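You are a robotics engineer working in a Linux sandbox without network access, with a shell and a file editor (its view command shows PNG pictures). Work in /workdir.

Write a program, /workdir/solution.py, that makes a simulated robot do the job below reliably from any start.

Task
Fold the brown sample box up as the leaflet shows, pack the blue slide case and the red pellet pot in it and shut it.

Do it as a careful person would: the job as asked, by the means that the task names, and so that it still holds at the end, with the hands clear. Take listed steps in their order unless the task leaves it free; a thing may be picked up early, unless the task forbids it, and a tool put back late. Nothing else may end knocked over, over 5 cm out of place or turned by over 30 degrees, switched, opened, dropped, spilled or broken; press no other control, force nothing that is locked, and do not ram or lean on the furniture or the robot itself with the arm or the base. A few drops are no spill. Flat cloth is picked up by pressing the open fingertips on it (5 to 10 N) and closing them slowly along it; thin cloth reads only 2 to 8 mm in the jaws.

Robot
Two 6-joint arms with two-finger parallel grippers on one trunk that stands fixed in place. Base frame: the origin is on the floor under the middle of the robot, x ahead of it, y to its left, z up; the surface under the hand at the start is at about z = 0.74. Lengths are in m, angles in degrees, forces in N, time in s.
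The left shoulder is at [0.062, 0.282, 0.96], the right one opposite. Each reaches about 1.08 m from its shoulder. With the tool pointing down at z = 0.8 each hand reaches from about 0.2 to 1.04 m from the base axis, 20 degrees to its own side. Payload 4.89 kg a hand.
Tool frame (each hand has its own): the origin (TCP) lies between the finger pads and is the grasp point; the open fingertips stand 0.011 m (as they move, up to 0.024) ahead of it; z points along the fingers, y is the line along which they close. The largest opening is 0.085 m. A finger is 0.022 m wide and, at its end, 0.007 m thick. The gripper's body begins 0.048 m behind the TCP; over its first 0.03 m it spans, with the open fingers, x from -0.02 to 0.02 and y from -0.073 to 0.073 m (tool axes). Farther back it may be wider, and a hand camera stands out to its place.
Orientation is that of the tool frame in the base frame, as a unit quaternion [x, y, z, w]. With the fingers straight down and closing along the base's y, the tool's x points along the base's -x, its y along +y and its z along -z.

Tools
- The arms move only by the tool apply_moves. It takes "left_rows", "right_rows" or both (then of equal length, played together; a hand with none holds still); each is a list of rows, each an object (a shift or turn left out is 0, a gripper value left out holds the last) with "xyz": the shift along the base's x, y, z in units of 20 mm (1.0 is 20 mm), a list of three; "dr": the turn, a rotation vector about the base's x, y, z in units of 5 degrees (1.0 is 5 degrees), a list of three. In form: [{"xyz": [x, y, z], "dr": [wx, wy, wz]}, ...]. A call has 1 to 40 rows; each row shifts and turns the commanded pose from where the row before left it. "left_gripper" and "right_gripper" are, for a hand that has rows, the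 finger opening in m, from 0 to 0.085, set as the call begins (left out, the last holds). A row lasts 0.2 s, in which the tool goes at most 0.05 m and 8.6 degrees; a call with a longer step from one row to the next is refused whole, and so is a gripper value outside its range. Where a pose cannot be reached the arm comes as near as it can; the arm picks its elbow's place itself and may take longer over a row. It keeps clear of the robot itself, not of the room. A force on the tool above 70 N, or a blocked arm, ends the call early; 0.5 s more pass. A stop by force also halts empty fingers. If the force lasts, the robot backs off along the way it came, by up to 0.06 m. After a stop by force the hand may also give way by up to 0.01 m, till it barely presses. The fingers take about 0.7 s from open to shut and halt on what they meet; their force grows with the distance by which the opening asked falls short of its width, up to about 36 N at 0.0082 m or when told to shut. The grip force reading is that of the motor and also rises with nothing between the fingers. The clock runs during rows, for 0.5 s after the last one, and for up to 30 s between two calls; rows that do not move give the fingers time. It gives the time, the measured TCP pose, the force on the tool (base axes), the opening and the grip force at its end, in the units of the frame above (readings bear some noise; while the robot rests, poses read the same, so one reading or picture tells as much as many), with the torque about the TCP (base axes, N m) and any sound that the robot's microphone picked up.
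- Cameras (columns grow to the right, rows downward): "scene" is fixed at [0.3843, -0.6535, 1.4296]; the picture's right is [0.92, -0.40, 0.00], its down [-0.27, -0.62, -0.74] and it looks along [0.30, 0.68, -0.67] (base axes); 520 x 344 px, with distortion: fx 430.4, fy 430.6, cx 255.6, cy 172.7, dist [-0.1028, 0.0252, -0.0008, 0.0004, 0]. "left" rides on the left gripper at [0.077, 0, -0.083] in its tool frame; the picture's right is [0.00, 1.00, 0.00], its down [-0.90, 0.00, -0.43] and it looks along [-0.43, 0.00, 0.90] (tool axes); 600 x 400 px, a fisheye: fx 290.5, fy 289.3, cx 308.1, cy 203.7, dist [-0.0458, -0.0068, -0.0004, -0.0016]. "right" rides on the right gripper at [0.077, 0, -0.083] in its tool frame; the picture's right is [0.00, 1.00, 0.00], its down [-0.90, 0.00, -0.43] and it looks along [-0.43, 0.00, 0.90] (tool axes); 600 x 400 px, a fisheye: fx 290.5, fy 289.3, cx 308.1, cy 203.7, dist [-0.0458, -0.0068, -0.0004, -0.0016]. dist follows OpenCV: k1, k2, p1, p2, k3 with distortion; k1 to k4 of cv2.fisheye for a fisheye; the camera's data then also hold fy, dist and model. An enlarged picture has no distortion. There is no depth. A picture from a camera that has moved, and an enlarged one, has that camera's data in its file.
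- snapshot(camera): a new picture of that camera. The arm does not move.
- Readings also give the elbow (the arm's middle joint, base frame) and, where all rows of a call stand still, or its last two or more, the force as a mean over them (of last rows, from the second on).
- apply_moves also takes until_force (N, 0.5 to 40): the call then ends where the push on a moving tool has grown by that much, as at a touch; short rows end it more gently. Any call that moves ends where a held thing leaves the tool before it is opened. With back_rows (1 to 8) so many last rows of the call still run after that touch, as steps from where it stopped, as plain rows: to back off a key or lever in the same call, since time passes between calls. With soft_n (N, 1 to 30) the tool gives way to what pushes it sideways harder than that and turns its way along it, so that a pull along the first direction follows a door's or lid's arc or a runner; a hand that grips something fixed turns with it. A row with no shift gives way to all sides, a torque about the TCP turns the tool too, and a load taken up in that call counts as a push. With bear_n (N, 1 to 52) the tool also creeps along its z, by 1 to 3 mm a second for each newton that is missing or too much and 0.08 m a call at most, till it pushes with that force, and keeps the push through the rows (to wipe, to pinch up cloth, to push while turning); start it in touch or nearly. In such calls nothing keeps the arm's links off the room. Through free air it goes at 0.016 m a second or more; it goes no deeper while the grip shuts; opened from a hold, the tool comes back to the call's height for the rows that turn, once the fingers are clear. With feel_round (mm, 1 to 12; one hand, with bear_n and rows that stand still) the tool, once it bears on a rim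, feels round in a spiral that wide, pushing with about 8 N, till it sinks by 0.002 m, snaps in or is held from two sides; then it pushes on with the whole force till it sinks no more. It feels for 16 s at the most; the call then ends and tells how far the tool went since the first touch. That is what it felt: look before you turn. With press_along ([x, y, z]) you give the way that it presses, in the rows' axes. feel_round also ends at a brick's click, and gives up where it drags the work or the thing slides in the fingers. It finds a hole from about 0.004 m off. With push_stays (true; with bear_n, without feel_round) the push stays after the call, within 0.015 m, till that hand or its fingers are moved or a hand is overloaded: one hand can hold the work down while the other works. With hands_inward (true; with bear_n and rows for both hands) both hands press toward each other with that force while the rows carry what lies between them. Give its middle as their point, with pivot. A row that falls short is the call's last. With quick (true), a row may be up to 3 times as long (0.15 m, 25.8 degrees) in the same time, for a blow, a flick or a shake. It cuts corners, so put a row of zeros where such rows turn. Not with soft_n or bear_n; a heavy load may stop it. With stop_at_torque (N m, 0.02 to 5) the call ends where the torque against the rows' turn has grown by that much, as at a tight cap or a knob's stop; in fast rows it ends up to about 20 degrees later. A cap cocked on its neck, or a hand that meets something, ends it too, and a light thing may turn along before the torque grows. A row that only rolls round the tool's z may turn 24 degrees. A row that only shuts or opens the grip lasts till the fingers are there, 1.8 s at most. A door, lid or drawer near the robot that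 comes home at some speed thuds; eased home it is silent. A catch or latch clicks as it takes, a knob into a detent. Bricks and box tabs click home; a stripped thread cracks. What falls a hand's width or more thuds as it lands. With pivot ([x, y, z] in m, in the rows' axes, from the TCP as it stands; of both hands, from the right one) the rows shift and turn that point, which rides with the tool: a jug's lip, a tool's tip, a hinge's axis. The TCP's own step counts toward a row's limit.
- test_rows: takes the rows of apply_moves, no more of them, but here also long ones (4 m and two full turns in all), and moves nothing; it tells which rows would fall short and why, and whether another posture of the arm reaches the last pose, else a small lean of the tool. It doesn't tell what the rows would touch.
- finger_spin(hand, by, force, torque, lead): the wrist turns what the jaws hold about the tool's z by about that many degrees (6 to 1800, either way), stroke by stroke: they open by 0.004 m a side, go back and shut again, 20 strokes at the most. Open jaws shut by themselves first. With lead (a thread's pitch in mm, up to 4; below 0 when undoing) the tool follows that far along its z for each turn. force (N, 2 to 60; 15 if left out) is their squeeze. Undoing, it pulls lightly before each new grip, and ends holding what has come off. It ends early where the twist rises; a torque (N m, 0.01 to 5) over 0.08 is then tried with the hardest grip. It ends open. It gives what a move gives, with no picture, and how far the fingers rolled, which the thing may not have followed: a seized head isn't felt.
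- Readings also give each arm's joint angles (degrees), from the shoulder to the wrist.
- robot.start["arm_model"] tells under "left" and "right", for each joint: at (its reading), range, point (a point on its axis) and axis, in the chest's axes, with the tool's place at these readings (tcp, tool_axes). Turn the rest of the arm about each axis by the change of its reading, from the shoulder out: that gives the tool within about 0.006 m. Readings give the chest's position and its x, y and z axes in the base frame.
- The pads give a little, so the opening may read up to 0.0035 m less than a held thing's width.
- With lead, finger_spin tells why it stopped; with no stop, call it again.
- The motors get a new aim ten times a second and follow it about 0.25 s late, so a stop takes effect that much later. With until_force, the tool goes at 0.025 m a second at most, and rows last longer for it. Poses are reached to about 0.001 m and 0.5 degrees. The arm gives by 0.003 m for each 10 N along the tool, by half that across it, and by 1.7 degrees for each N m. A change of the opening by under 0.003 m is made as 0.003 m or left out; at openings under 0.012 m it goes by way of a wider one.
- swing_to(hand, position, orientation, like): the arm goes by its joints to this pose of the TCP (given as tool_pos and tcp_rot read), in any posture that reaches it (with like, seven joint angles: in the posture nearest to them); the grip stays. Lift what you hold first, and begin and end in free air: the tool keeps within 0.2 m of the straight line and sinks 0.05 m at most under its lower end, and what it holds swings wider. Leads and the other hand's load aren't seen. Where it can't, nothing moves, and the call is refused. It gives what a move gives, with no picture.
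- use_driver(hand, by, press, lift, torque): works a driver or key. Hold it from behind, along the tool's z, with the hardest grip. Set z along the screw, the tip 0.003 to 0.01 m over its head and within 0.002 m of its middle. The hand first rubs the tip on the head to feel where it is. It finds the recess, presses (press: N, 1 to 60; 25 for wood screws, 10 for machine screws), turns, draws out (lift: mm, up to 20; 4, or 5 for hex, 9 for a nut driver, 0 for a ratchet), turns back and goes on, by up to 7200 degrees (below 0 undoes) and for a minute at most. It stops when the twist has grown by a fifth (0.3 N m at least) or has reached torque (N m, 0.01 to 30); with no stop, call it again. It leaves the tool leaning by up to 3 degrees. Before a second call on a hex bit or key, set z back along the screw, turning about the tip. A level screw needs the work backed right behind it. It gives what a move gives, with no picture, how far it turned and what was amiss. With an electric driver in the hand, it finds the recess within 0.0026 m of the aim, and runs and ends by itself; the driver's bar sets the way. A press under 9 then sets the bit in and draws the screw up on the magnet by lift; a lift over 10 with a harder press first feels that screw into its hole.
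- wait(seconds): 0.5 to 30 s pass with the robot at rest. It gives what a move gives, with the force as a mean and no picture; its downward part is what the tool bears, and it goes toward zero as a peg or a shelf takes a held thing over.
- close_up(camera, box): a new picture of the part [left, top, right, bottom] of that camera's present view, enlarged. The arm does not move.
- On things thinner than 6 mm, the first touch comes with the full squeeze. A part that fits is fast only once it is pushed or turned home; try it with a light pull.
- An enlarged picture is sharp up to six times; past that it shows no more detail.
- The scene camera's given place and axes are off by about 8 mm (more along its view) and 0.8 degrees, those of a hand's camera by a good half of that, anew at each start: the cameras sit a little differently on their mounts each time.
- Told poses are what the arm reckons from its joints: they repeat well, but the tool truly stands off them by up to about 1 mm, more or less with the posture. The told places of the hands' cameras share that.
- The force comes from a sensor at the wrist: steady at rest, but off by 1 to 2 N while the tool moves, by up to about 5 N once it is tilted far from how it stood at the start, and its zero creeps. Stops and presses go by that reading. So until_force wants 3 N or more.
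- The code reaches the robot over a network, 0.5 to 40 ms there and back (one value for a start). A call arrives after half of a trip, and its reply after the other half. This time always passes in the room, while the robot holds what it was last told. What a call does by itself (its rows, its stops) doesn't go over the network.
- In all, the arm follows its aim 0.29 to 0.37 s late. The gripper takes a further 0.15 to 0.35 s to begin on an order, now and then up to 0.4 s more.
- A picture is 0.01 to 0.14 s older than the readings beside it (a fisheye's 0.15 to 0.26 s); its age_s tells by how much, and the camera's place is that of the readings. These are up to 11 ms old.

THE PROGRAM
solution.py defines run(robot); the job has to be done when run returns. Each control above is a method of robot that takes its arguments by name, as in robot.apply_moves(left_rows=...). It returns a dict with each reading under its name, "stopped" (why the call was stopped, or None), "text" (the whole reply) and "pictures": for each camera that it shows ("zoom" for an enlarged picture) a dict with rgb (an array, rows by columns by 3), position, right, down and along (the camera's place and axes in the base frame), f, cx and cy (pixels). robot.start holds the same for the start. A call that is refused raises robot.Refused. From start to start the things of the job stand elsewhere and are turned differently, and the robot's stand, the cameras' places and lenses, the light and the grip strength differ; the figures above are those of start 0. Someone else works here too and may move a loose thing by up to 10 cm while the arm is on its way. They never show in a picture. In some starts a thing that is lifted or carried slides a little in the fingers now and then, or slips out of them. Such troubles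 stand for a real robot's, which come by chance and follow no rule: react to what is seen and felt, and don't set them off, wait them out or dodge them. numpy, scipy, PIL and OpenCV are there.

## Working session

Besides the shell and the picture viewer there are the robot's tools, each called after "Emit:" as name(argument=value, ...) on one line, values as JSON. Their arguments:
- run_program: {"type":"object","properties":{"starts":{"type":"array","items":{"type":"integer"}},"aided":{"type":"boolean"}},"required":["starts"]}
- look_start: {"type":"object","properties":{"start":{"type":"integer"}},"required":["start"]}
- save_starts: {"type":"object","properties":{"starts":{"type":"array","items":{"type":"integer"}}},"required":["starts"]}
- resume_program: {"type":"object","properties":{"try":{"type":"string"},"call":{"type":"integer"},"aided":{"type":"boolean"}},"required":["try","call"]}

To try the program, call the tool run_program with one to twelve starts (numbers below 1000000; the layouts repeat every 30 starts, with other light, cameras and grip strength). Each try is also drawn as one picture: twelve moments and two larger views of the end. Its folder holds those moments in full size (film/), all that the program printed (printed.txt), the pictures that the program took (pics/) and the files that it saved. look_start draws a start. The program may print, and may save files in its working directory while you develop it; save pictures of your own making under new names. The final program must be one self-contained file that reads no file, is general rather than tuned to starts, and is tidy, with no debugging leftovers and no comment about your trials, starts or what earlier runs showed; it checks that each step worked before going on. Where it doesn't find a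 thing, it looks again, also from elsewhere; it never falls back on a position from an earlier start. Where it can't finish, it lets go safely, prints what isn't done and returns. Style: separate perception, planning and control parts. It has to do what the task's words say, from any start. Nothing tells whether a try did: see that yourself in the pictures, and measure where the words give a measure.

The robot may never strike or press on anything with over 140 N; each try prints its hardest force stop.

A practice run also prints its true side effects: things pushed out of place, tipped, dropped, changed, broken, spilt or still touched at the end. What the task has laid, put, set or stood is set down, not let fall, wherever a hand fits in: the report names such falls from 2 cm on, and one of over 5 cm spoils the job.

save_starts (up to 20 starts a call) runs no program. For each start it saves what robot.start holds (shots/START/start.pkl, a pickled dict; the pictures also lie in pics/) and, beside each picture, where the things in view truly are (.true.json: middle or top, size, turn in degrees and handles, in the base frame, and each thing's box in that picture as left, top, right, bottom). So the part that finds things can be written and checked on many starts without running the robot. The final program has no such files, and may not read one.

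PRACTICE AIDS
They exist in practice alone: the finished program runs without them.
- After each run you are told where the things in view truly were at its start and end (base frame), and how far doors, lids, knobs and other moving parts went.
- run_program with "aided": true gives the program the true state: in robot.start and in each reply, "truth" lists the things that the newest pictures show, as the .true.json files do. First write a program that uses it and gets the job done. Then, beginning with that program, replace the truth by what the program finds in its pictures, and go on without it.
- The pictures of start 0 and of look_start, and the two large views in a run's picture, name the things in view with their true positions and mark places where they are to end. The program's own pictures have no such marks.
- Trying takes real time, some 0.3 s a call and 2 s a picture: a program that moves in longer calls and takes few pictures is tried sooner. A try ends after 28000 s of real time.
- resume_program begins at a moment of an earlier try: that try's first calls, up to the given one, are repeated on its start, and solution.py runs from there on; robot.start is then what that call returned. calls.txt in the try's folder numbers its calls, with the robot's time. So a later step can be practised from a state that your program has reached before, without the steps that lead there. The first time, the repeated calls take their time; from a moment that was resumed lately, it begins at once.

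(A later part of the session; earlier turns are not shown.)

```bash
cd /workdir && cat src/e_job.py; cat dev/harness.py; cat dev/build.py; cat dev/ed.py; cat dev/dry.py
```

```text
# ======================================================================================
# The job
# ======================================================================================

class Job:
    """Takes the leaflet's steps in order, and looks after each whether it has worked."""

    def __init__(self, robot):
        self.robot, self.hands = robot, Hands(robot)
        self.cameras = {hand: Camera() for hand in HANDS}
        self.box = self.room = None
        self.pictures = []

    def steps(self):
        return [("find the blank", self.find_blank),
                ("slide the blank to where both hands reach it", self.position_blank),
                ("fold the sides up", lambda: self.fold_panels("left side", "right side")),
                ("fold the ears in", self.fold_ears),
                ("fold the front wall up and over", self.fold_front),
                ("fold the back wall up", self.fold_back_wall),
                ("fold the lid's wings and flap", lambda: self.fold_panels("left wing", "right wing", "flap")),
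                ("turn the box for packing", lambda: self.position_tray(PACKING_STAGE)),
                *((f"pack the {item.name}", lambda item=item: self.pack(item)) for item in ITEMS),
                ("shut the lid", self.shut)]

    def run(self, first=0):
        steps = self.steps()
        for number, (_, step) in list(enumerate(steps))[first:]:
            try:
                step()
            except (Failure, self.robot.Refused) as trouble:
                print(f"Gave up: {trouble}. Not done:", "; ".join(name for name, _ in steps[number:]))
                self.make_safe()
                return
        print("The box is folded, packed and shut.")

    def make_safe(self):
        try:
            self.hands.let_go()
        except (Failure, self.robot.Refused) as trouble:
            print(f"The hands could not be drawn back: {trouble}")

    def insist(self, is_done, attempt, check, trouble, tries=4):
        """Repeats an attempt, each followed by a check with the cameras, until the aim is met."""
        for number in range(tries):
            if is_done():
                return
            try:
                if self.box is not None:
                    self.hands.frame = self.box.frame
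                attempt(number)
            except Failure as failure:
                print(f"Trying again: {failure}")
                self.hands.let_go()
            check()
        if not is_done():
            raise Failure(trouble)

    # Looking

    def snapshot(self, hand):
        picture = Picture(self.cameras[hand], self.robot.snapshot(camera=hand)["pictures"][hand])
        if picture.camera.table_tint is None:
            learn_table_tint(picture)
        return picture

    def pictures_from(self, views):
        self.hands.frame = Pose()
        self.hands.travel({**PARKED, **views}, dict.fromkeys(views, OPEN), height=190)
        return [self.snapshot(hand) for hand in views]

    def look(self, expected=None, creases=(), focus=0):
        """Measures the box's pose and the named creases, from over the place y = focus of the box."""
        expected = self.box.bent(expected or {})
        if expected.can_rock:
            creases = list(dict.fromkeys(["back wall", *creases]))
        middle = expected.frame.apply(Y * focus)
        for views in (views_of(middle), views_of(middle - X * 40, 45, 300, 150), SURVEY_VIEWS):
            self.pictures = self.pictures_from(views)
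            box = locate_box(self.pictures, expected, creases)
            if box is not None:
                self.box = box
                return
        raise Failure("the box cannot be made out")

    def angle(self, name):
        return self.box.angles.get(name, 0)

    def find_blank(self):
        for shift in (0, 80, -80):
            survey = self.pictures_from({hand: pose + Y * shift for hand, pose in SURVEY_VIEWS.items()})
            box = find_blank(survey)
            if box is None:
                continue
            middle = box.frame.apply(BLANK_MIDDLE)
            close = self.pictures_from(views_of(middle + X * 20, -40, 170, 130)) + self.pictures_from(views_of(middle))
            self.box = calibrate(survey + close, box)
            if self.box is not None:
                self.room = Room(survey + close, self.box)
                return
        raise Failure("the blank cannot be made out")

    # Moving the box

    def position_blank(self):
        spot = choose_spot(self.room, TRAY_STAGE)

        def attempt(_):
            stroke, points = choose_stroke(self.room, choose_route(self.room, self.box, spot, BLANK_OUTLINE))
            drag_blank(self.hands, stroke, points)
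            self.box = Box(*stroke[-1])
        self.insist(lambda: is_good_enough(self.room, TRAY_STAGE, self.box, spot), attempt,
                    lambda: self.look(focus=BLANK_MIDDLE[1]), "the blank does not follow the hands", tries=9)

    def tip(self):
        return self.angle("back wall") if self.box.lid_down else 0

    def position_tray(self, stage):
        spot = choose_spot(self.room, stage)

        def attempt(_):
            route = choose_route(self.room, self.box, spot, PACKING_STAGE.outline)
            move_tray(self.hands, route, self.tip())
            self.box = Box(*spot, self.box.angles)
        self.insist(lambda: is_good_enough(self.room, stage, self.box, spot) and not self.box.lid_down, attempt,
                    lambda: self.look(focus=60), "the box cannot be moved")

    # Folding

    def fold_panels(self, *names):
        for name in names:
            fold = FOLDS[name]
            self.insist(lambda: self.angle(name) > fold.rests_at - 20,
                        lambda number: crease_panel(self.hands, fold, self.angle(name), self.angle("back wall"),
                                                    1 + 0.15 * number),
                        lambda: self.look({name: fold.rests_at}, [name], min(fold.hinge.point[1], 150)),
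                        f"the {name} does not stay up")

    def fold_ears(self):
        for hand in ("right", "left"):
            ears = {-1: hand + " front ear", 1: hand + " back ear"}

            def open_ends():
                return [end for end, name in ears.items() if self.angle(name) < EAR_REST - 25]
            self.insist(lambda: not open_ends(),
                        lambda _: crease_ears(self.hands, hand, open_ends(), self.angle(hand + " side")),
                        lambda: self.look(dict.fromkeys(ears.values(), EAR_REST), list(ears.values())),
                        f"the {hand} ears do not stay in")

    def fold_front(self):
        locked = False

        def attempt(_):
            nonlocal locked
            if self.angle("front wall") < 20:
                raise_front(self.hands)
            else:
                raise_front_again(self.hands, self.angle("front wall"))
            tuck_front(self.hands)
            locked = True
        self.insist(lambda: locked, attempt, lambda: self.look(TRAY_ANGLES, () if locked else FRONT_CREASES),
                    "the front wall does not lock")

    def fold_back_wall(self):
        self.position_tray(LID_STAGE)

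        def attempt(_):
            crease_back_wall(self.hands, self.tip())
            self.box = replace(self.box, lid_down=True)
        self.insist(lambda: self.angle("back wall") > 23, attempt,
                    lambda: self.look({"back wall": BACK_WALL_REST}, ["back wall"], 80), "the back wall does not stay up")

    # Packing and shutting

    def find_item(self, item):
        """Looks for the item from afar, then from straight above it."""
        for views in (SURVEY_VIEWS, views_of((560, -120), 0, 300, 170), views_of((560, -120), 90, 300, 200)):
            for picture in reversed(self.pictures_from(views)):
                found = find_item(picture, item, (self.room.edge, -560), (850, 460))
                if found is not None:
                    found = self.look_at_item(item, found)
                if found is not None:
                    return found
        raise Failure(f"the {item.name} cannot be found")

    def look_at_item(self, item, place):
        picture, = self.pictures_from({"right": fingertips(vec(place[0] + 50, place[1], 130), -Z, -X, OPEN)})
        return find_item(picture, item, place[:2] - 160, place[:2] + 160)

    def is_packed(self, item, found):
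        x, y, _ = self.box.frame.inverse().apply(vec(*found[:2], 0))
        return abs(x) < 78 and abs(y) < 48

    def pack(self, item):
        found = self.find_item(item)

        def attempt(_):
            oblong = item.length > item.width
            pick_item(self.hands, item, *found[:2], found[2] if oblong else 0)
            put_item(self.hands, item, (*self.box.frame.apply(X * item.berth)[:2], self.box.yaw + 90 * oblong))

        def check():
            nonlocal found
            self.look(focus=60)
            found = self.look_at_item(item, self.box.frame.p)
            if found is None:
                found = self.find_item(item)
        self.insist(lambda: self.is_packed(item, found), attempt, check, f"the {item.name} does not get into the box")

    def shut(self):
        self.look(focus=60)
        self.insist(lambda: self.angle("back wall") + self.angle("lid") > 168,
                    lambda _: shut_lid(self.hands, self.angle("back wall"), self.angle("lid")),
                    lambda: self.look({"back wall": 90, "lid": 90, "flap": 90}, ["back wall", "lid"]),
                    "the lid does not stay shut")


def run(robot):
    Job(robot).run()

# ---------------- development harness ----------------
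import pickle, base64, time
np.set_printoptions(precision=1, suppress=True, linewidth=200)
SHORT={'left side':'LS','right side':'RS','front wall':'FW','back wall':'BW','lid':'LID','flap':'FLAP','left wing':'LW','right wing':'RW','inner wall':'IW','wall top':'WT','left back ear':'LBE','right back ear':'RBE','left front ear':'LFE','right front ear':'RFE'}
_print=print; LOG=[]; BRIEF=[]
def print(*a,**k):
    t=' '.join(str(x) for x in a); LOG.append(t)
    if t.startswith(('Gave','Trying','The ','END')): BRIEF.append('[%d] %s'%(SPY[0].n,t[:170]))
def flush():
    open('log.txt','w').write('\n'.join(LOG)+'\n'); _print('\n'.join(BRIEF))
class Spy:
    def __init__(s, robot):
        s.r=robot; s.start=robot.start; s.Refused=robot.Refused; s.n=BASE_CALL; s.truth={}; s.job=None; s.pics=[]; s.t0=time.time()
    def __getattr__(s, name):
        def call(**k):
            r=getattr(s.r,name)(**k); s.n+=1
            if r.get('pictures'):
                for t in r.get('truth') or []: s.truth[t['name'].replace('brown sample box ','').replace('lid ','')]=t
            if r.get('stopped'): print('  [%d] stopped: %s'%(s.n,r['stopped'][:150]))
            if r.get('heard'): print('  [%d] heard %s'%(s.n,r['heard']))
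            if name=='apply_moves':
                extra=[l for l in r['text'].split('\n') if not re.match(r'(left|right)[_ ](mean|tool_pos|tcp_rot|wrist_force|ft_torque|gripper|joint|elbow)|time_s|chest|heard|stopped',l)]
                if extra: print('  [%d] NOTE %s'%(s.n,' | '.join(extra)[:260]))
            return r
        return call
def angles_text(T): return ' '.join(('%s %.1f' if PEEK else '%s %.0f')%(v,T[k]['now']) for k,v in SHORT.items() if k in T and abs(T[k].get('now',0))>1.5)
def true_pose(T):
    piv={'left side':(-91.5,0),'right side':(91.5,0),'front wall':(0,-66.5),'back wall':(0,66.5)}
    b=T.get('brown sample box')
    if b is None: return None
    if b['tilt']>5:
        if 'back wall' not in T: return None
        return vec(*(np.array(T['back wall']['pivot'][:2])*1e3-rotation(Z*b['yaw'])[:2,:2]@vec(0,66.5)),b['yaw'])
    a=np.array([(0,0)]+[v for k,v in piv.items() if k in T])@[1,1j]; w=np.array([b['centre'][:2]]+[T[k]['pivot'][:2] for k in piv if k in T])@[1e3,1e3j]
    r=((w-w.mean())*np.conj(a-a.mean())).sum()+1e-9; r/=abs(r); c=w.mean()-r*a.mean()
    return vec(c.real,c.imag,np.degrees(np.angle(r)) if len(a)>2 else b['yaw'])
def report(job,tag):
    s=job.robot; b=job.box; tp=true_pose(s.truth); e=''
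    if tp is not None and b is not None: e='err %s tilt %s'%(vec(*((vec(b.x,b.y)-tp[:2])@b.frame.R[:2,:2]),wrap(b.yaw-tp[2])),s.truth['brown sample box']['tilt'])
    if b is not None: print('[%d] %s %s%s %s | %s | true %s'%(s.n,tag,vec(b.x,b.y,b.yaw),' down' if b.lid_down else '',e,' '.join('%s %.0f'%(SHORT[k],b.angles[k]) for k in job.last if k in b.angles),angles_text(s.truth)))
Job.last=()
_locate=locate_box
def locate_box(pictures,expected,*a,**k):
    r=_locate(pictures,expected,*a,**k)
    if SAVE or r is None:
        s=SPY[0]; pickle.dump(dict(pics=[({k:v for k,v in p.data.items()},p.camera.mount,p.camera.table_tint) for p in pictures],expected=(expected.x,expected.y,expected.yaw,expected.angles,expected.lid_down),args=a,truth=dict(s.truth)),open('look_%03d.pkl'%s.n,'wb'))
    if r is None: print('  [%d] box not located; true %s %s'%(SPY[0].n,true_pose(SPY[0].truth),angles_text(SPY[0].truth)))
    return r
_look=Job.look
def look(self,expected=None,creases=(),*a,**k):
    self.robot.truth={}; self.last=list(dict.fromkeys(['back wall',*creases])); r=_look(self,expected,creases,*a,**k); report(self,'look'); return r
Job.look=look
_item=find_item
def find_item(picture,item,*a):
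    r=_item(picture,item,*a); t=SPY[0].truth.get(item.name)
    print('  [%d] %s %s'%(SPY[0].n,item.name,r),*([] if t is None else ['true',np.array(t['centre'])*1e3-(0,0,740),t['yaw'],t.get('tilt')])); return r
_move=Hands.move
def move(self,paths,*a,**k):
    r=_move(self,paths,*a,**k)
    if VERBOSE:
        o=[]
        for h in HANDS:
            P=self.frame.inverse()@self.measured(h); e=P.p-self.aim(h).p
            if P.p[2]<160 and (h in paths or PEEK): o.append('%s %s e%s F%s w%.1f'%(h[0],P.p+P.R[:,2]*reach(self.width(h)),e,self.force(h),self.width(h)))
        if o and PEEK:
            s=self.robot; s.truth={}; s.snapshot(camera=PEEK); o.append('\n           '+angles_text(s.truth))
            if 'brown sample box' in s.truth: b=s.truth['brown sample box']; o.append('%s %s t%s'%(self.frame.inverse().apply((np.array(b['centre'])-TABLE)*1e3),b['yaw'],b['tilt']))
        if o: print('    [%d]'%self.robot.n,*o)
    return r
Hands.move=move
_steps=Job.steps
def steps(self):
    def wrapped(i,name,f):
        def g():
            b=self.box; s=self.robot
            pickle.dump(dict(step=i,call=s.n,box=b and (b.x,b.y,b.yaw,b.angles,b.lid_down),cams={h:(c.mount,c.table_tint) for h,c in self.cameras.items()},room=self.room and {k:(v.astype(np.int16) if isinstance(v,np.ndarray) else v) for k,v in self.room.__dict__.items()}),open('state_%d.pkl'%i,'wb'))
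            print('== %d %s (call %d, %.0f s real)'%(i,name,s.n,time.time()-s.t0)); f()
            if i==0: report(self,'found'); print('  edge',self.room.edge,'mounts',*[c.mount for c in self.cameras.values()],'spots',*[choose_spot(self.room,st) for st in (TRAY_STAGE,LID_STAGE,PACKING_STAGE)])
            if i>=LAST: raise StopIteration
        return g
    return [(n,wrapped(i,n,f)) for i,(n,f) in enumerate(_steps(self))]
Job.steps=steps
SPY=[None]
def run(robot):
    try: run_(robot)
    finally: flush()
def run_(robot):
    import zlib
    s=SPY[0]=Spy(robot)
    if 'left_tool_pos' not in s.start: s.start=s.wait(seconds=0.5)
    job=Job(s); first=0
    if STATE:
        d=pickle.loads(zlib.decompress(base64.b64decode(STATE))); first=d['step']; job.box=Box(*d['box'])
        for h,(m,t) in d['cams'].items(): job.cameras[h].mount,job.cameras[h].table_tint=m,t
        job.room=Room.__new__(Room); job.room.__dict__.update(d['room'])
    try: job.run(first)
    except StopIteration: pass
    if LAST>20:
        s.wait(seconds=5); s.truth={}; s.snapshot(camera='left'); s.snapshot(camera='right'); print('END',angles_text(s.truth))
def setup(robot):
    import zlib
    s=SPY[0]=Spy(robot)
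    if 'left_tool_pos' not in s.start: s.start=s.wait(seconds=0.5)
    job=Job(s); d=pickle.loads(zlib.decompress(base64.b64decode(STATE))); job.box=Box(*d['box'])
    for h,(m,t) in d['cams'].items(): job.cameras[h].mount,job.cameras[h].table_tint=m,t
    job.room=Room.__new__(Room); job.room.__dict__.update(d['room']); job.hands.frame=job.box.frame
    return job,job.hands
"""build.py [final] [v] [save] [last=N] [resume=RUN:STEP]"""
import sys,glob,pickle,zlib,base64
a=dict((x.split('=')+[1])[:2] for x in sys.argv[1:])
src=''.join(open(f).read() for f in sorted(glob.glob('/workdir/src/*.py')))
if 'final' not in a:
    state=''; call=0
    if 'resume' in a:
        r,k=a['resume'].split(':'); d=glob.glob(f'/workdir/runs/{r}*')[0]; raw=open(glob.glob(f'{d}/**/state_{k}.pkl',recursive=True)[0],'rb').read()
        call=int(a.get('call',pickle.loads(raw)['call'])); state=base64.b64encode(zlib.compress(raw,9)).decode(); print(d.split('/')[-1],'call',call)
    src+='\nPEEK=%r'%a.get('peek')+'\nVERBOSE=%s; SAVE=%s; LAST=%s; BASE_CALL=%d; STATE=%r\n'%('v' in a,'save' in a,a.get('last',99),call,state)+open('/workdir/dev/harness.py').read()
if 'exp' in a: src+=open('/workdir/dev/%s.py'%a['exp']).read()
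open('/workdir/solution.py','w').write(src); compile(src,'s','exec'); print(len(src.split('\n')),'lines')
import glob
def sub(a,b):
    hits=[f for f in glob.glob('/workdir/src/*.py')+['/workdir/dev/harness.py'] if a in open(f).read()]
    assert len(hits)==1,(hits,a); s=open(hits[0]).read(); assert s.count(a)==1,(s.count(a),a); open(hits[0],'w').write(s.replace(a,b))
def between(a,z,b):
    hits=[f for f in glob.glob('/workdir/src/*.py')+['/workdir/dev/harness.py'] if a in open(f).read()]
    assert len(hits)==1,(hits,a); s=open(hits[0]).read(); i=s.index(a); j=s.index(z,i+len(a)); open(hits[0],'w').write(s[:i]+b+s[j:])
import sys,glob,pickle
sys.path.insert(0,'/workdir/dev')
exec(''.join(open(f).read() for f in sorted(glob.glob('/workdir/src/*.py'))))
import ik
np.set_printoptions(precision=1,suppress=True,linewidth=200)
class Fake:
    class Refused(Exception): pass
    def __init__(s):
        s.start=pickle.load(open('/workdir/shots/0/start.pkl','rb')); s.r={k:v for k,v in s.start.items() if k.startswith(('left','right'))}; s.q={h:None for h in HANDS}; s.reset()
    def reset(s): s.bad={h:0 for h in HANDS}; s.lo={h:np.full(6,999.) for h in HANDS}; s.hi={h:np.full(6,-999.) for h in HANDS}; s.rows=0
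    def apply_moves(s,**k):
        for h in HANDS:
            p=np.array(s.r[h+'_tool_pos']); R=Rotation.from_quat(s.r[h+'_tcp_rot']).as_matrix(); rows=k[h+'_rows']; assert len(rows)<=40
            for i,row in enumerate(rows):
                assert np.linalg.norm(row['xyz'])<2.5 and np.linalg.norm(row['dr'])<1.72
                p=p+np.array(row['xyz'])*0.02; R=rotation(np.array(row['dr'])*5)@R
                if (i%3==2 or i==len(rows)-1) and any(np.abs(r['xyz']+r['dr']).max()>1e-6 for r in rows):
                    q,e,_=ik.ik(h,p,R,s.q[h]); s.q[h]=q; s.bad[h]=max(s.bad[h],e); s.lo[h]=np.minimum(s.lo[h],q); s.hi[h]=np.maximum(s.hi[h],q)
            s.r[h+'_tool_pos']=p; s.r[h+'_tcp_rot']=Rotation.from_matrix(R).as_quat()
            if h+'_gripper' in k: s.r[h+'_gripper_width']=max(k[h+'_gripper'],0.003)+(0.004 if 0.025<k[h+'_gripper']<0.046 else 0)
        s.rows+=len(rows)
        return dict(s.r,stopped=None,heard='click, click')
def hold_down(hands,fold): hands.one(OTHER[fold.hand],[holding_down(fold,0)])
def lift_edge(hands,hand,hinge,force): hands.one(hand,[edge_pad(hinge,hinge.length,a,0) for a in (0,45)])
def trial(A,B,C,quiet=False):
    f=Fake(); H=Hands(f)
    def look(spot,focus=0):
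        H.frame=Pose(); H.travel(views_of(Pose.on_table(*spot).apply(Y*focus)),None,190); H.frame=Pose.on_table(*spot)
    def do(name,fn,spot,focus=0):
        f.reset(); look(spot,focus); fn()
        if not quiet or max(f.bad.values())>1: print('%-12s'%name,f.rows,*['%s err %.0f %s..%s'%(h[0],f.bad[h],f.lo[h].astype(int),f.hi[h].astype(int)) for h in HANDS])
    do('survey',lambda:(setattr(H,'frame',Pose()),H.travel(SURVEY_VIEWS),H.travel(views_of(vec(*A[:2])+(70,0),-40,170,130))),A)
    for n in ('left side','right side'): do(n,lambda:crease_panel(H,FOLDS[n],0,1),A)
    for h in HANDS: do('ears '+h,lambda:crease_ears(H,h,[-1,1],68),A)
    do('front',lambda:fold_front(H),A)
    do('back',lambda:crease_back_wall(H,0),B,60)
    for n in ('left wing','right wing','flap'): do(n,lambda:crease_panel(H,FOLDS[n],0,1),B,150)
    do('turn',lambda:move_tray(H,np.linspace(B,C,10),35),B,150)
    do('shut',lambda:shut_lid(H,35,0),C,60)
if __name__=='__main__':
    print(np.array(ik.M['left']['range'])[ik.J].T,np.array(ik.M['right']['range'])[ik.J].T,sep='\n')
    trial(TRAY_STAGE.best,LID_STAGE.best,PACKING_STAGE.best)
    for A,B,C in (((450,130,-66),(410,170,-66),(470,150,0)),((520,260,-72),(500,260,-72),(520,220,0)),((450,260,-66),(420,250,-66),(450,220,0)),((540,50,-72),(540,80,-72),(540,100,0))):
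        print(A,B,C); trial(A,B,C,True)
```

View /workdir/start0/pics/000_scene.png

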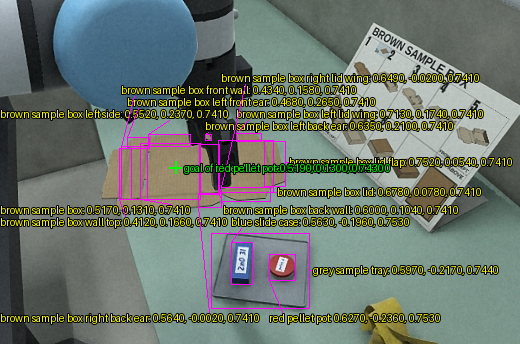

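```bash
cd /workdir && ls runs/045_start12 runs/045_start11 && cat runs/045_start11/log.txt | cut -c1-220 | head -150; cat dev/x1.py
```

```text
runs/045_start11:
calls.txt
film
film.png
log.txt
look_016.pkl
look_031.pkl
look_051.pkl
look_071.pkl
look_087.pkl
look_103.pkl
look_143.pkl
look_155.pkl
look_167.pkl
look_179.pkl
look_202.pkl
look_224.pkl
look_246.pkl
look_258.pkl
look_273.pkl
look_290.pkl
look_295.pkl
look_309.pkl
look_315.pkl
pics
printed.txt
solution.py
state_0.pkl
state_1.pkl
state_10.pkl
state_2.pkl
state_3.pkl
state_4.pkl
state_5.pkl
state_6.pkl
state_7.pkl
state_8.pkl
state_9.pkl

runs/045_start12:
calls.txt
film
film.png
log.txt
look_016.pkl
look_023.pkl
look_030.pkl
look_037.pkl
look_044.pkl
look_051.pkl
look_058.pkl
look_079.pkl
look_097.pkl
look_112.pkl
look_128.pkl
look_167.pkl
look_179.pkl
look_191.pkl
look_203.pkl
look_224.pkl
look_244.pkl
look_268.pkl
look_280.pkl
look_295.pkl
look_312.pkl
look_317.pkl
look_331.pkl
pics
printed.txt
solution.py
state_0.pkl
state_1.pkl
state_10.pkl
state_2.pkl
state_3.pkl
state_4.pkl
state_5.pkl
state_6.pkl
state_7.pkl
state_8.pkl
state_9.pkl
== 0 find the blank (call 0, 0 s real)
[9] found [624.    6.1 -32.8] err [ 0.1 -0.1 -0.1] tilt 0 |  | true 
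  edge 425.0 mounts [-0.2  2.5  8.5  0.4  0.7  0.2] [ 2.4  4.5 -7.6  0.1  0.2 -0.1] spots [525. 150. -78.] [525. 150. -78.] [540. 100.   0.]
== 1 slide the blank to where both hands reach it (call 9, 15 s real)
    [10] l [640.6 222.1   9.6] e[0.1 0.4 0.6] F[0.2 0.  0.5] w0.0 r [ 670.5 -130.2    9.3] e[ 0.2 -1.7  0.3] F[ 0.4 -0.2  0. ] w0.0
    [11] l [640.8 222.3   3.4] e[0.3 0.7 4.4] F[-2.   1.   9.3] w0.0 r [ 671.  -128.5    3. ] e[0.5 0.2 4. ] F[-1.1 -2.9  9.8] w0.0
    [12] l [689.6 290.5   3.2] e[0.2 0.3 4.2] F[-1.7 -0.8  9.5] w0.0 r [464.2  22.8   3.1] e[1.9 0.7 4.1] F[ 3.1 -4.3  8.9] w0.0
    [13] l [689.2 290.3  39.2] e[-0.2  0.1  0.2] F[ 0.  -0.1 -0.5] w0.0 r [462.7  23.2  39.2] e[0.5 1.1 0.2] F[ 0.8 -0.2 -0.3] w0.0
[16] look [538.6 130.8 -71.9] err [ 0.2  0.1 -0.1] tilt 0 |  | true 
== 2 fold the sides up (call 16, 59 s real)
    [17] l [-98.8  -0.5   8.3] e[-0.3 -0.5 -0.2] F[0.3 0.  0.5] w85.2 r [48.9  0.3 17.2] e[-1.   0.2 -0.5] F[-0.6  0.2  0.6] w0.0
    [18] r [50.4  0.5  7.4] e[0.4 0.4 8.8] F[-0.3 -5.8 17.9] w0.0
    [19] r [50.4  0.5  7.3] e[ 0.4  0.4 12.9] F[-0.  -8.2 27. ] w0.0
    [20] r [50.3  0.5  7.3] e[ 0.2  2.1 12.9] F[-0.1 -1.6 25.9] w0.0
    [21] l [-98.1  -0.6   3.3] e[ 0.5 -0.6  0.8] F[ 0.2 -0.6  2.1] w85.2
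    [22] l [-98.3  -0.6   3.2] e[ 0.4 -0.6  1.5] F[0.3 0.3 4.7] w85.5
    [23] l [-89.6   0.6   3.3] e[-1.6  0.6  1.6] F[-7.2  0.5  3.1] w85.5
    [24] l [-89.5   0.6   3.2] e[-2.4  0.6  1.5] F[-10.   -0.2   2.7] w85.5
    [25] l [-89.5   0.6   3.2] e[-2.8  0.6  1.5] F[-10.2  -0.    2.8] w85.5
    [26] l [-76.7  -0.9  29.7] e[ 0.5 -0.9  0.3] F[-0.2  0.1  0.1] w85.2
    [27] l [-99.4  -0.5  32.2] e[ 0.5 -0.5  0.7] F[0.7 0.1 0.1] w85.2
Trying again: the panel's edge slipped off the pad
    [28] l [-105.8    0.3  120.9] e[ 0.4  0.3 -0.4] F[-0.  -0.1 -0.1] w85.2 r [88.8 -2.3 76.3] e[ 0.6 -0.5  0.4] F[-0.9 -0.  -0.7] w0.0
[31] look [538.9 127.8 -71.7] err [ 0.5  0.8 -0.1] tilt 0 | LS 4 | true LS 4
    [32] l [-99.6   0.    9.1] e[-1.   0.   0.6] F[ 0.5 -0.4  1.1] w85.2 r [51.  -0.2 17.7] e[ 0.9 -0.1  0.2] F[-0.6 -0.4 -0.4] w0.0
    [33] r [50.3 -0.2  7.3] e[ 0.4 -0.1 10. ] F[ 0.4 -7.  22.3] w0.0
    [34] r [50.3 -0.1  7.2] e[ 0.5 -0.  13.6] F[ 0.6 -9.1 29.7] w0.0
    [35] r [50.2 -0.1  7.3] e[ 0.2  1.7 13.7] F[ 0.7 -2.7 28.2] w0.0
    [36] l [-98.   -0.6   3.2] e[ 0.7 -0.6  0.7] F[-0.3 -0.6  2.4] w85.2
    [37] l [-98.1  -0.7   3.2] e[ 0.5 -0.7  1.5] F[-0.   0.2  4.4] w85.5
    [38] l [-89.7   0.2   3.2] e[-2.   0.2  1.5] F[-9.8 -0.1  5.3] w85.5
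    [39] l [-89.6   0.2   3.1] e[-2.8  0.1  1.4] F[-10.9   0.    5.4] w85.5
    [40] l [-89.4   0.2   2.9] e[-3.1  0.2  1.3] F[-13.3  -0.5   5.6] w85.5
    [41] l [-78.5  -0.2  29.3] e[-1.6 -0.2  0. ] F[-8.   0.6  1.4] w85.5
    [42] l [-99.5  -0.6  31.5] e[ 0.4 -0.6 -0. ] F[0.2 0.3 0.3] w85.2
    [43] l [-121.2   -0.4   14.2] e[ 1.3 -0.4  0.2] F[1.1 0.1 1. ] w50.1
    [44] l [-43.9  -0.4  25.8] e[-0.3 -0.3  0.9] F[-5.1 -0.1  2.8] w51.2
    [45] l [-90.   -0.6  35.4] e[ 0.7 -0.7  0. ] F[ 1.3 -0.3  0.9] w50.1
    [46] l [-95.3  -0.9  85.2] e[ 0.4 -1.  -0.2] F[ 0.5 -0.4  0.4] w50.1
    [47] r [49.8 -0.2 17.7] e[-0.2 -0.1  0.1] F[-0.1 -0.2 -0.9] w0.0
    [48] r [70.8 -0.4 63.4] e[-0.3 -0.2  0.5] F[-0.6  0.5 -0.5] w0.0
[51] look [539.  127.7 -71.7] err [0.3 0.5 0. ] tilt 0 | LS 68 | true LS 68
    [52] l [-49.5   0.4  18. ] e[0.5 0.4 0.4] F[ 1.2 -0.5  0.9] w0.0 r [98.8 -1.3  8. ] e[ 0.3 -1.3 -0.5] F[ 0.6  0.1 -0.3] w85.2
    [53] l [-49.6   0.2   7.4] e[0.3 0.2 8.8] F[-0.2 -4.8 25.4] w0.0
    [54] l [-49.6   0.2   7.3] e[ 0.3  0.2 10.5] F[-0.2 -5.4 28.6] w0.0
    [55] l [-49.7   0.2   7.4] e[ 0.5  1.2 10.5] F[ 1.7 -2.9 30.5] w0.0
    [56] r [98.1  0.2  3.2] e[-0.6  0.3  0.7] F[ 0.1 -0.3  1.7] w85.2
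    [57] r [89.3  0.5  2.8] e[1.3 0.6 0.3] F[4.9 0.1 2.5] w85.2
    [58] r [89.1  0.5  2.9] e[2.6 0.6 0.2] F[8.8 0.5 2.6] w85.5
    [59] r [89.   0.5  2.9] e[3.3 0.6 0.2] F[8.6 0.5 2.5] w85.5
    [60] r [88.9  0.5  2.9] e[3.9 0.5 0.2] F[11.3  1.4  0.7] w85.5
    [61] r [78.3  0.7 29.4] e[2.6 0.8 0.6] F[9.2 0.2 2.6] w85.5
    [62] r [99.8  0.2 31.8] e[-0.1  0.2  0.3] F[ 0.3  0.  -0.1] w85.2
    [63] r [122.6   0.7  14.3] e[0.3 0.7 0.2] F[-0.8 -0.1 -0.2] w50.1
    [64] r [44.1  0.4 26.1] e[0.6 0.5 1.3] F[ 2.8 -1.1  2.9] w50.8
    [65] r [90.4  0.7 34.8] e[-0.3  0.7 -0.6] F[-1.   0.  -0.1] w50.1
    [66] r [95.   0.5 84.5] e[-0.6  0.5 -0.9] F[-0.2  0.4 -0.8] w50.1
    [67] l [-50.3  -0.2  17.1] e[-0.2 -0.1 -0.5] F[ 0.9 -0.1  0.3] w0.0
    [68] l [-71.6   0.5  62.8] e[-0.4  0.5 -0.1] F[ 0.9 -0.7  0. ] w0.0
[71] look [539.2 128.3 -71.6] err [ 0.1  1.3 -0. ] tilt 0 | RS 68 | true LS 68 RS 67
== 3 fold the ears in (call 71, 181 s real)
    [72] l [-50.7  -0.3  15.5] e[-0.6 -0.1 -0.1] F[ 0.5 -0.5  1.3] w0.0 r [127.4 -96.3  12. ] e[-0.2 -0.1  0. ] F[0.2 0.6 0. ] w0.0
    [73] l [-49.4   0.5   7.4] e[0.5 0.4 8.8] F[-0.9 -4.9 25.3] w0.0
    [74] l [-49.4   0.5   7.4] e[ 0.5  0.4 10.7] F[-0.2 -5.1 28.7] w0.0
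    [75] l [-49.4   0.6   7.3] e[ 0.7  1.4 10.7] F[-0.8 -2.4 28.3] w0.0
    [76] r [ 73.5 -44.5  12.1] e[-0.1 -0.5  0.1] F[ 0.6 -0.5  0.7] w0.0
    [77] r [ 75.3 -90.2  11.9] e[ 0.3 -0.7 -0.1] F[0.2 1.  0. ] w0.0
    [78] r [ 75.1 -90.3  72.5] e[ 0.  -0.8  0.5] F[0.1 0.7 0.3] w0.0
    [79] r [128.3  96.5  12.2] e[0.5 0.3 0.2] F[ 0.2  0.7 -0.2] w0.0
    [80] r [73.3 44.1 11.8] e[-0.3  0.1 -0.2] F[-0.5  1.5 -0.3] w0.0
    [81] r [74.4 89.8 12.3] e[-0.6  0.3  0.3] F[-0.1  0.3 -0.3] w0.0
    [82] r [74.6 89.6 72.3] e[-0.5  0.1  0.3] F[ 0.4  0.4 -0.8] w0.0
    [83] l [-49.9  -0.6  18.1] e[ 0.2 -0.7  0.5] F[ 0.9 -0.6  0.3] w0.0
    [84] l [-70.6  -0.1  63.1] e[ 0.5 -0.2  0.2] F[ 1.  -0.3  0.4] w0.0
[87] look [538.8 127.7 -71.3] err [0.7 0.6 0.2] tilt 0 | RFE 77 RBE 79 | true LS 68 RS 62 RBE 80 RFE 81
    [88] l [-128.1  -96.2   11.2] e[-0.6 -0.1 -0.8] F[ 0.1 -0.6  0.6] w0.0 r [50.1  0.5 16.2] e[0.  0.5 0.6] F[-0.3  0.4  0.2] w0.0
    [89] r [50.   1.   7.2] e[0.1 0.9 8.6] F[-1.2 -3.  18.9] w0.0
    [90] r [50.1  1.1  7.2] e[ 0.2  0.9 12.3] F[-1.2 -5.5 28.8] w0.0
    [91] r [50.1  1.1  7.1] e[ 0.4  2.2 12.3] F[-0.  -1.9 28.2] w0.0
    [92] l [-72.7 -44.4  12. ] e[ 0.7 -0.4  0. ] F[ 0.6 -1.  -0.1] w0.0
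    [93] l [-74.  -89.9  11.8] e[ 0.9 -0.4 -0.2] F[ 0.7 -0.1  0.1] w0.0
    [94] l [-74.6 -89.7  72.4] e[ 0.3 -0.2  0.4] F[ 0.4 -0.1  0.1] w0.0
    [95] l [-127.2   95.7   12.1] e[ 0.4 -0.5  0.1] F[-0.3 -0.4  0.6] w0.0
    [96] l [-73.2  44.7  11.8] e[ 0.1  0.6 -0.2] F[0.7 0.6 0.5] w0.0
    [97] l [-74.9  89.8  12.1] e[-0.   0.3  0.1] F[ 0.3 -0.7  0.1] w0.0
    [98] l [-75.3  89.9  72.3] e[-0.4  0.4  0.3] F[ 0.1 -0.1 -0.5] w0.0
    [99] r [50.4 -0.4 17.4] e[ 0.4 -0.4 -0.2] F[-0.4 -0.3  0.5] w0.0
    [100] r [70.8  0.2 62.1] e[-0.4  0.1 -0.8] F[-0.6  0.  -0.6] w0.0
[103] look [538.  128.5 -71.7] err [-0.3  0.9 -0.1] tilt 0 | LFE 77 LBE 80 | true LS 65 RS 62 LBE 79 RBE 80 LFE 79 RFE 81
== 4 fold the front wall up and over (call 103, 257 s real)
    [104] l [-91.5   9.8  80. ] e[-0.1 -0.2 -0.1] F[-0.2 -0.5  0.5] w45.2 r [  20.2 -146.2   41.3] e[ 0.2 -0.3 -0.8] F[0.1 1.3 0.2] w50.1
    [105] l [-96.8   9.4   9.9] e[ 0.2 -0.5 -0.2] F[-0.2 -0.5  0.3] w45.2
    [106] l [-91.   10.2   7.8] e[ 0.5 -0.   0. ] F[-0.3 -0.3  0.3] w18.5
    [107] l [-91.1  10.3   9.1] e[0.3 0.  1.2] F[-0.1 -1.5  3.4] w2.9
    [108] l [-91.9  11.7  15. ] e[-0.5  0.3  0.8] F[ 0.  -0.2  2.3] w2.9
    [109] r [  20.  -123.5   16.1] e[-0.   0.4  0.5] F[0.3 0.8 0. ] w50.1
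    [110] l [-90.9  12.    8.9] e[0.5 1.9 6. ] F[-1.2  0.5 16.7] w3.2
    [111] r [  20.5 -108.    49.6] e[ 0.5 -0.   0.5] F[ 0.9 -0.1 -2.2] w50.4
    [112] r [35.4 -4.5 52.3] e[0.4 0.1 3.6] F[ 0.1 -4.   5.4] w51.2
    [113] l [-90.9  11.3   8.8] e[0.4 1.  0.9] F[1.5 2.9 2. ] w3.2
    [114] l [-91.9  10.9   9.2] e[-0.5  0.7  0. ] F[0.  0.4 0.5] w38.0
    [115] l [-91.8  10.6  99.9] e[-0.3  0.4  0.7] F[ 0.3 -0.4 -0.4] w38.0
    [116] l [-44.7 -51.7  46. ] e[ 0.3 -0.1 -0.5] F[0.3 0.6 0.4] w46.8
    [117] l [-44.7 -50.9  41.8] e[0.3 0.5 3.1] F[-0.6  1.9  7.8] w48.0
    [118] r [84.6 -4.1 79.2] e[-0.3  0.6  0.7] F[ 0.3 -0.2 -0.3] w50.1
    [119] r [97.6  0.6 13.9] e[ 0.6  0.6 -0.2] F[0.5 0.3 0.1] w44.9
    [120] r [91.6 -0.1 12. ] e[ 0.1 -0.   0.2] F[ 0.7  0.4 -0.1] w17.9
    [121] r [91.7 -0.6 12.3] e[ 0.2 -0.5  0.4] F[ 1.6 -1.9 -0.4] w3.2
    [122] l [-45.4 -49.2  34. ] e[-0.4 -0.2  0.7] F[-0.4  0.9  4.3] w47.2
    [123] l [-45.  -48.6  26.9] e[-0.  -0.6  1.4] F[ 0.  -0.2  5. ] w43.6
    [124] l [-44.9 -48.5  19. ] e[-0.   0.2  2. ] F[1.5 1.2 5.7] w40.4
    [125] l [-44.7 -50.1  11.9] e[0.3 0.2 1.3] F[1.4 2.1 5. ] w36.0
    [126] l [-44.8 -53.1   7.7] e[0.2 0.3 0.6] F[-0.   1.9  3.7] w29.6
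    [127] l [-44.6 -55.8   7. ] e[0.3 1.  0.9] F[0.8 3.2 1.3] w24.4
    [128] l [-44.8 -61.9   6.9] e[0.1 1.1 0.9] F[1.3 2.9 4.4] w9.6
    [129] r [91.2 -0.1 13.5] e[-0.3 -0.   0.3] F[ 0.3  0.6 -0.3] w38.0
    [130] r [ 90.9  -0.1 103.2] e[-0.6  0.1  0. ] F[ 0.2  0.2 -1. ] w38.0
    [131] r [ 31.  -61.5  55.2] e[ 1.  -0.5  0.2] F[-0.6 -0.1 -0.1] w0.0
    [132] r [ 30.6 -61.2  50.4] e[-0.3  0.2  1.2] F[-1.   0.9  1.5] w0.0
    [133] r [ 30.8 -61.3  49.8] e[-0.1  0.1  6. ] F[-0.6 -1.6 12.8] w0.0
    [134] r [ 30.7 -60.9  49.3] e[-0.1  0.6  7.2] F[-0.5 -2.1 14.4] w0.0
  [135] heard click, click
    [135] l [-45.1 -63.    5.5] e[-0.2 -0.1 -0.5] F[-0.2  0.2  0.6] w14.4
    [136] r [ 30.7 -60.   48.2] e[-0.1  1.4 14.1] F[-0.8 -3.2 30.6] w0.0
    [137] r [ 30.7 -59.9  48.1] e[ 0.   1.4 16.4] F[-1.9 -2.6 36.2] w0.0
    [138] r [ 60.6 -61.5  95.4] e[-0.   0.1  0.4] F[-1.   0.7 -1. ] w0.0
    [139] l [-45.  -62.9   6.9] e[-0.1 -0.  -0.6] F[0.1 0.2 0.4] w38.4
    [140] l [-45.1 -63.1  97.3] e[-0.2 -0.2 -0.2] F[ 0.3 -0.2 -0.2] w38.4
[143] look [540.2 122.7 -71.5] err [0.4 0.3 0.1] tilt 0 |  | true LS 89 RS 89 FW 89 IW 89 WT 90 LBE 79 RBE 80 LFE 90 RFE 90
== 5 fold the back wall up (call 143, 353 s real)
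    [144] l [-92.4 -20.1  80.7] e[-0.8  0.9  0.2] F[0.3 0.9 0.5] w45.2
    [145] l [-91.5  14.3  19.7] e[ 0.   0.3 -0.1] F[0.4 0.8 0.5] w45.2
    [146] l [-91.5  15.4  17.6] e[ 0.   0.3 -0.2] F[0.1 0.7 0.5] w18.5
    [147] l [-91.1  14.6  18.7] e[ 0.3 -0.4  0.9] F[1.  0.7 0.6] w3.2
    [148] l [-91.1  14.6  18.7] e[ 0.3 -0.4  0.9] F[0.9 1.  0.4] w3.2
    [149] l [521.  241.9  21.4] e[ 0.3 -0.8  0.6] F[ 1.1 -0.5 -0.2] w2.9
    [150] l [-90.9  15.   18.6] e[ 0.6 -0.   0.8] F[0.5 1.4 0.7] w3.2
    [151] l [-90.8  14.1  18.9] e[ 0.6 -0.3 -0. ] F[0.6 1.  0.3] w38.0
    [152] l [-91.  -31.2  97.6] e[ 0.5 -0.6  0.7] F[ 0.6  1.4 -0.3] w38.0
[155] look [525.6 149.  -78. ] err [ 0.3  0.6 -0. ] tilt 0 |  | true LS 90 RS 89 FW 89 IW 89 WT 90 LBE 79 RBE 80 LFE 90 RFE 90
    [156] l [-91.5 -20.8  80.4] e[ 0.   0.3 -0.1] F[0.3 1.  0.6] w45.2
    [157] l [-92.   13.8  19.5] e[-0.5 -0.1 -0.3] F[0.2 0.5 0.5] w45.2
    [158] l [-91.1  15.4  17.5] e[ 0.4  0.3 -0.2] F[0.3 0.4 0.5] w18.5
    [159] l [-91.   15.3  17.7] e[ 0.5  0.3 -0.1] F[0.8 1.  0.8] w2.9
    [160] l [-91.   15.3  17.7] e[ 0.5  0.3 -0.1] F[0.5 0.6 0.7] w2.9
    [161] l [-90.5  84.8  55.4] e[1.  1.  3.8] F[ 1.  -2.4  3.3] w3.2
    [162] l [-91.5  34.5  44.1] e[ 0.   0.7 -0.3] F[-0.  -0.1 -0.6] w2.9
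    [163] l [-91.4  34.6  45.5] e[ 0.1  0.7 -0.2] F[ 0.1 -0.   0.3] w38.0
    [164] l [-91.2  41.9 135.6] e[0.4 0.1 0.2] F[-0.1 -0.3 -0.5] w38.0
[167] look [539.1 152.7 -78.1] err [-0.1  0.2 -0. ] tilt 0 | BW 23 | true LS 89 RS 89 BW 24 IW 90 WT 89 LBE 80 RBE 80 RFE 90

def run_(robot):
    job,hands=setup(robot); job.position_blank()
    for l in LOG: _print(l[:140])
```

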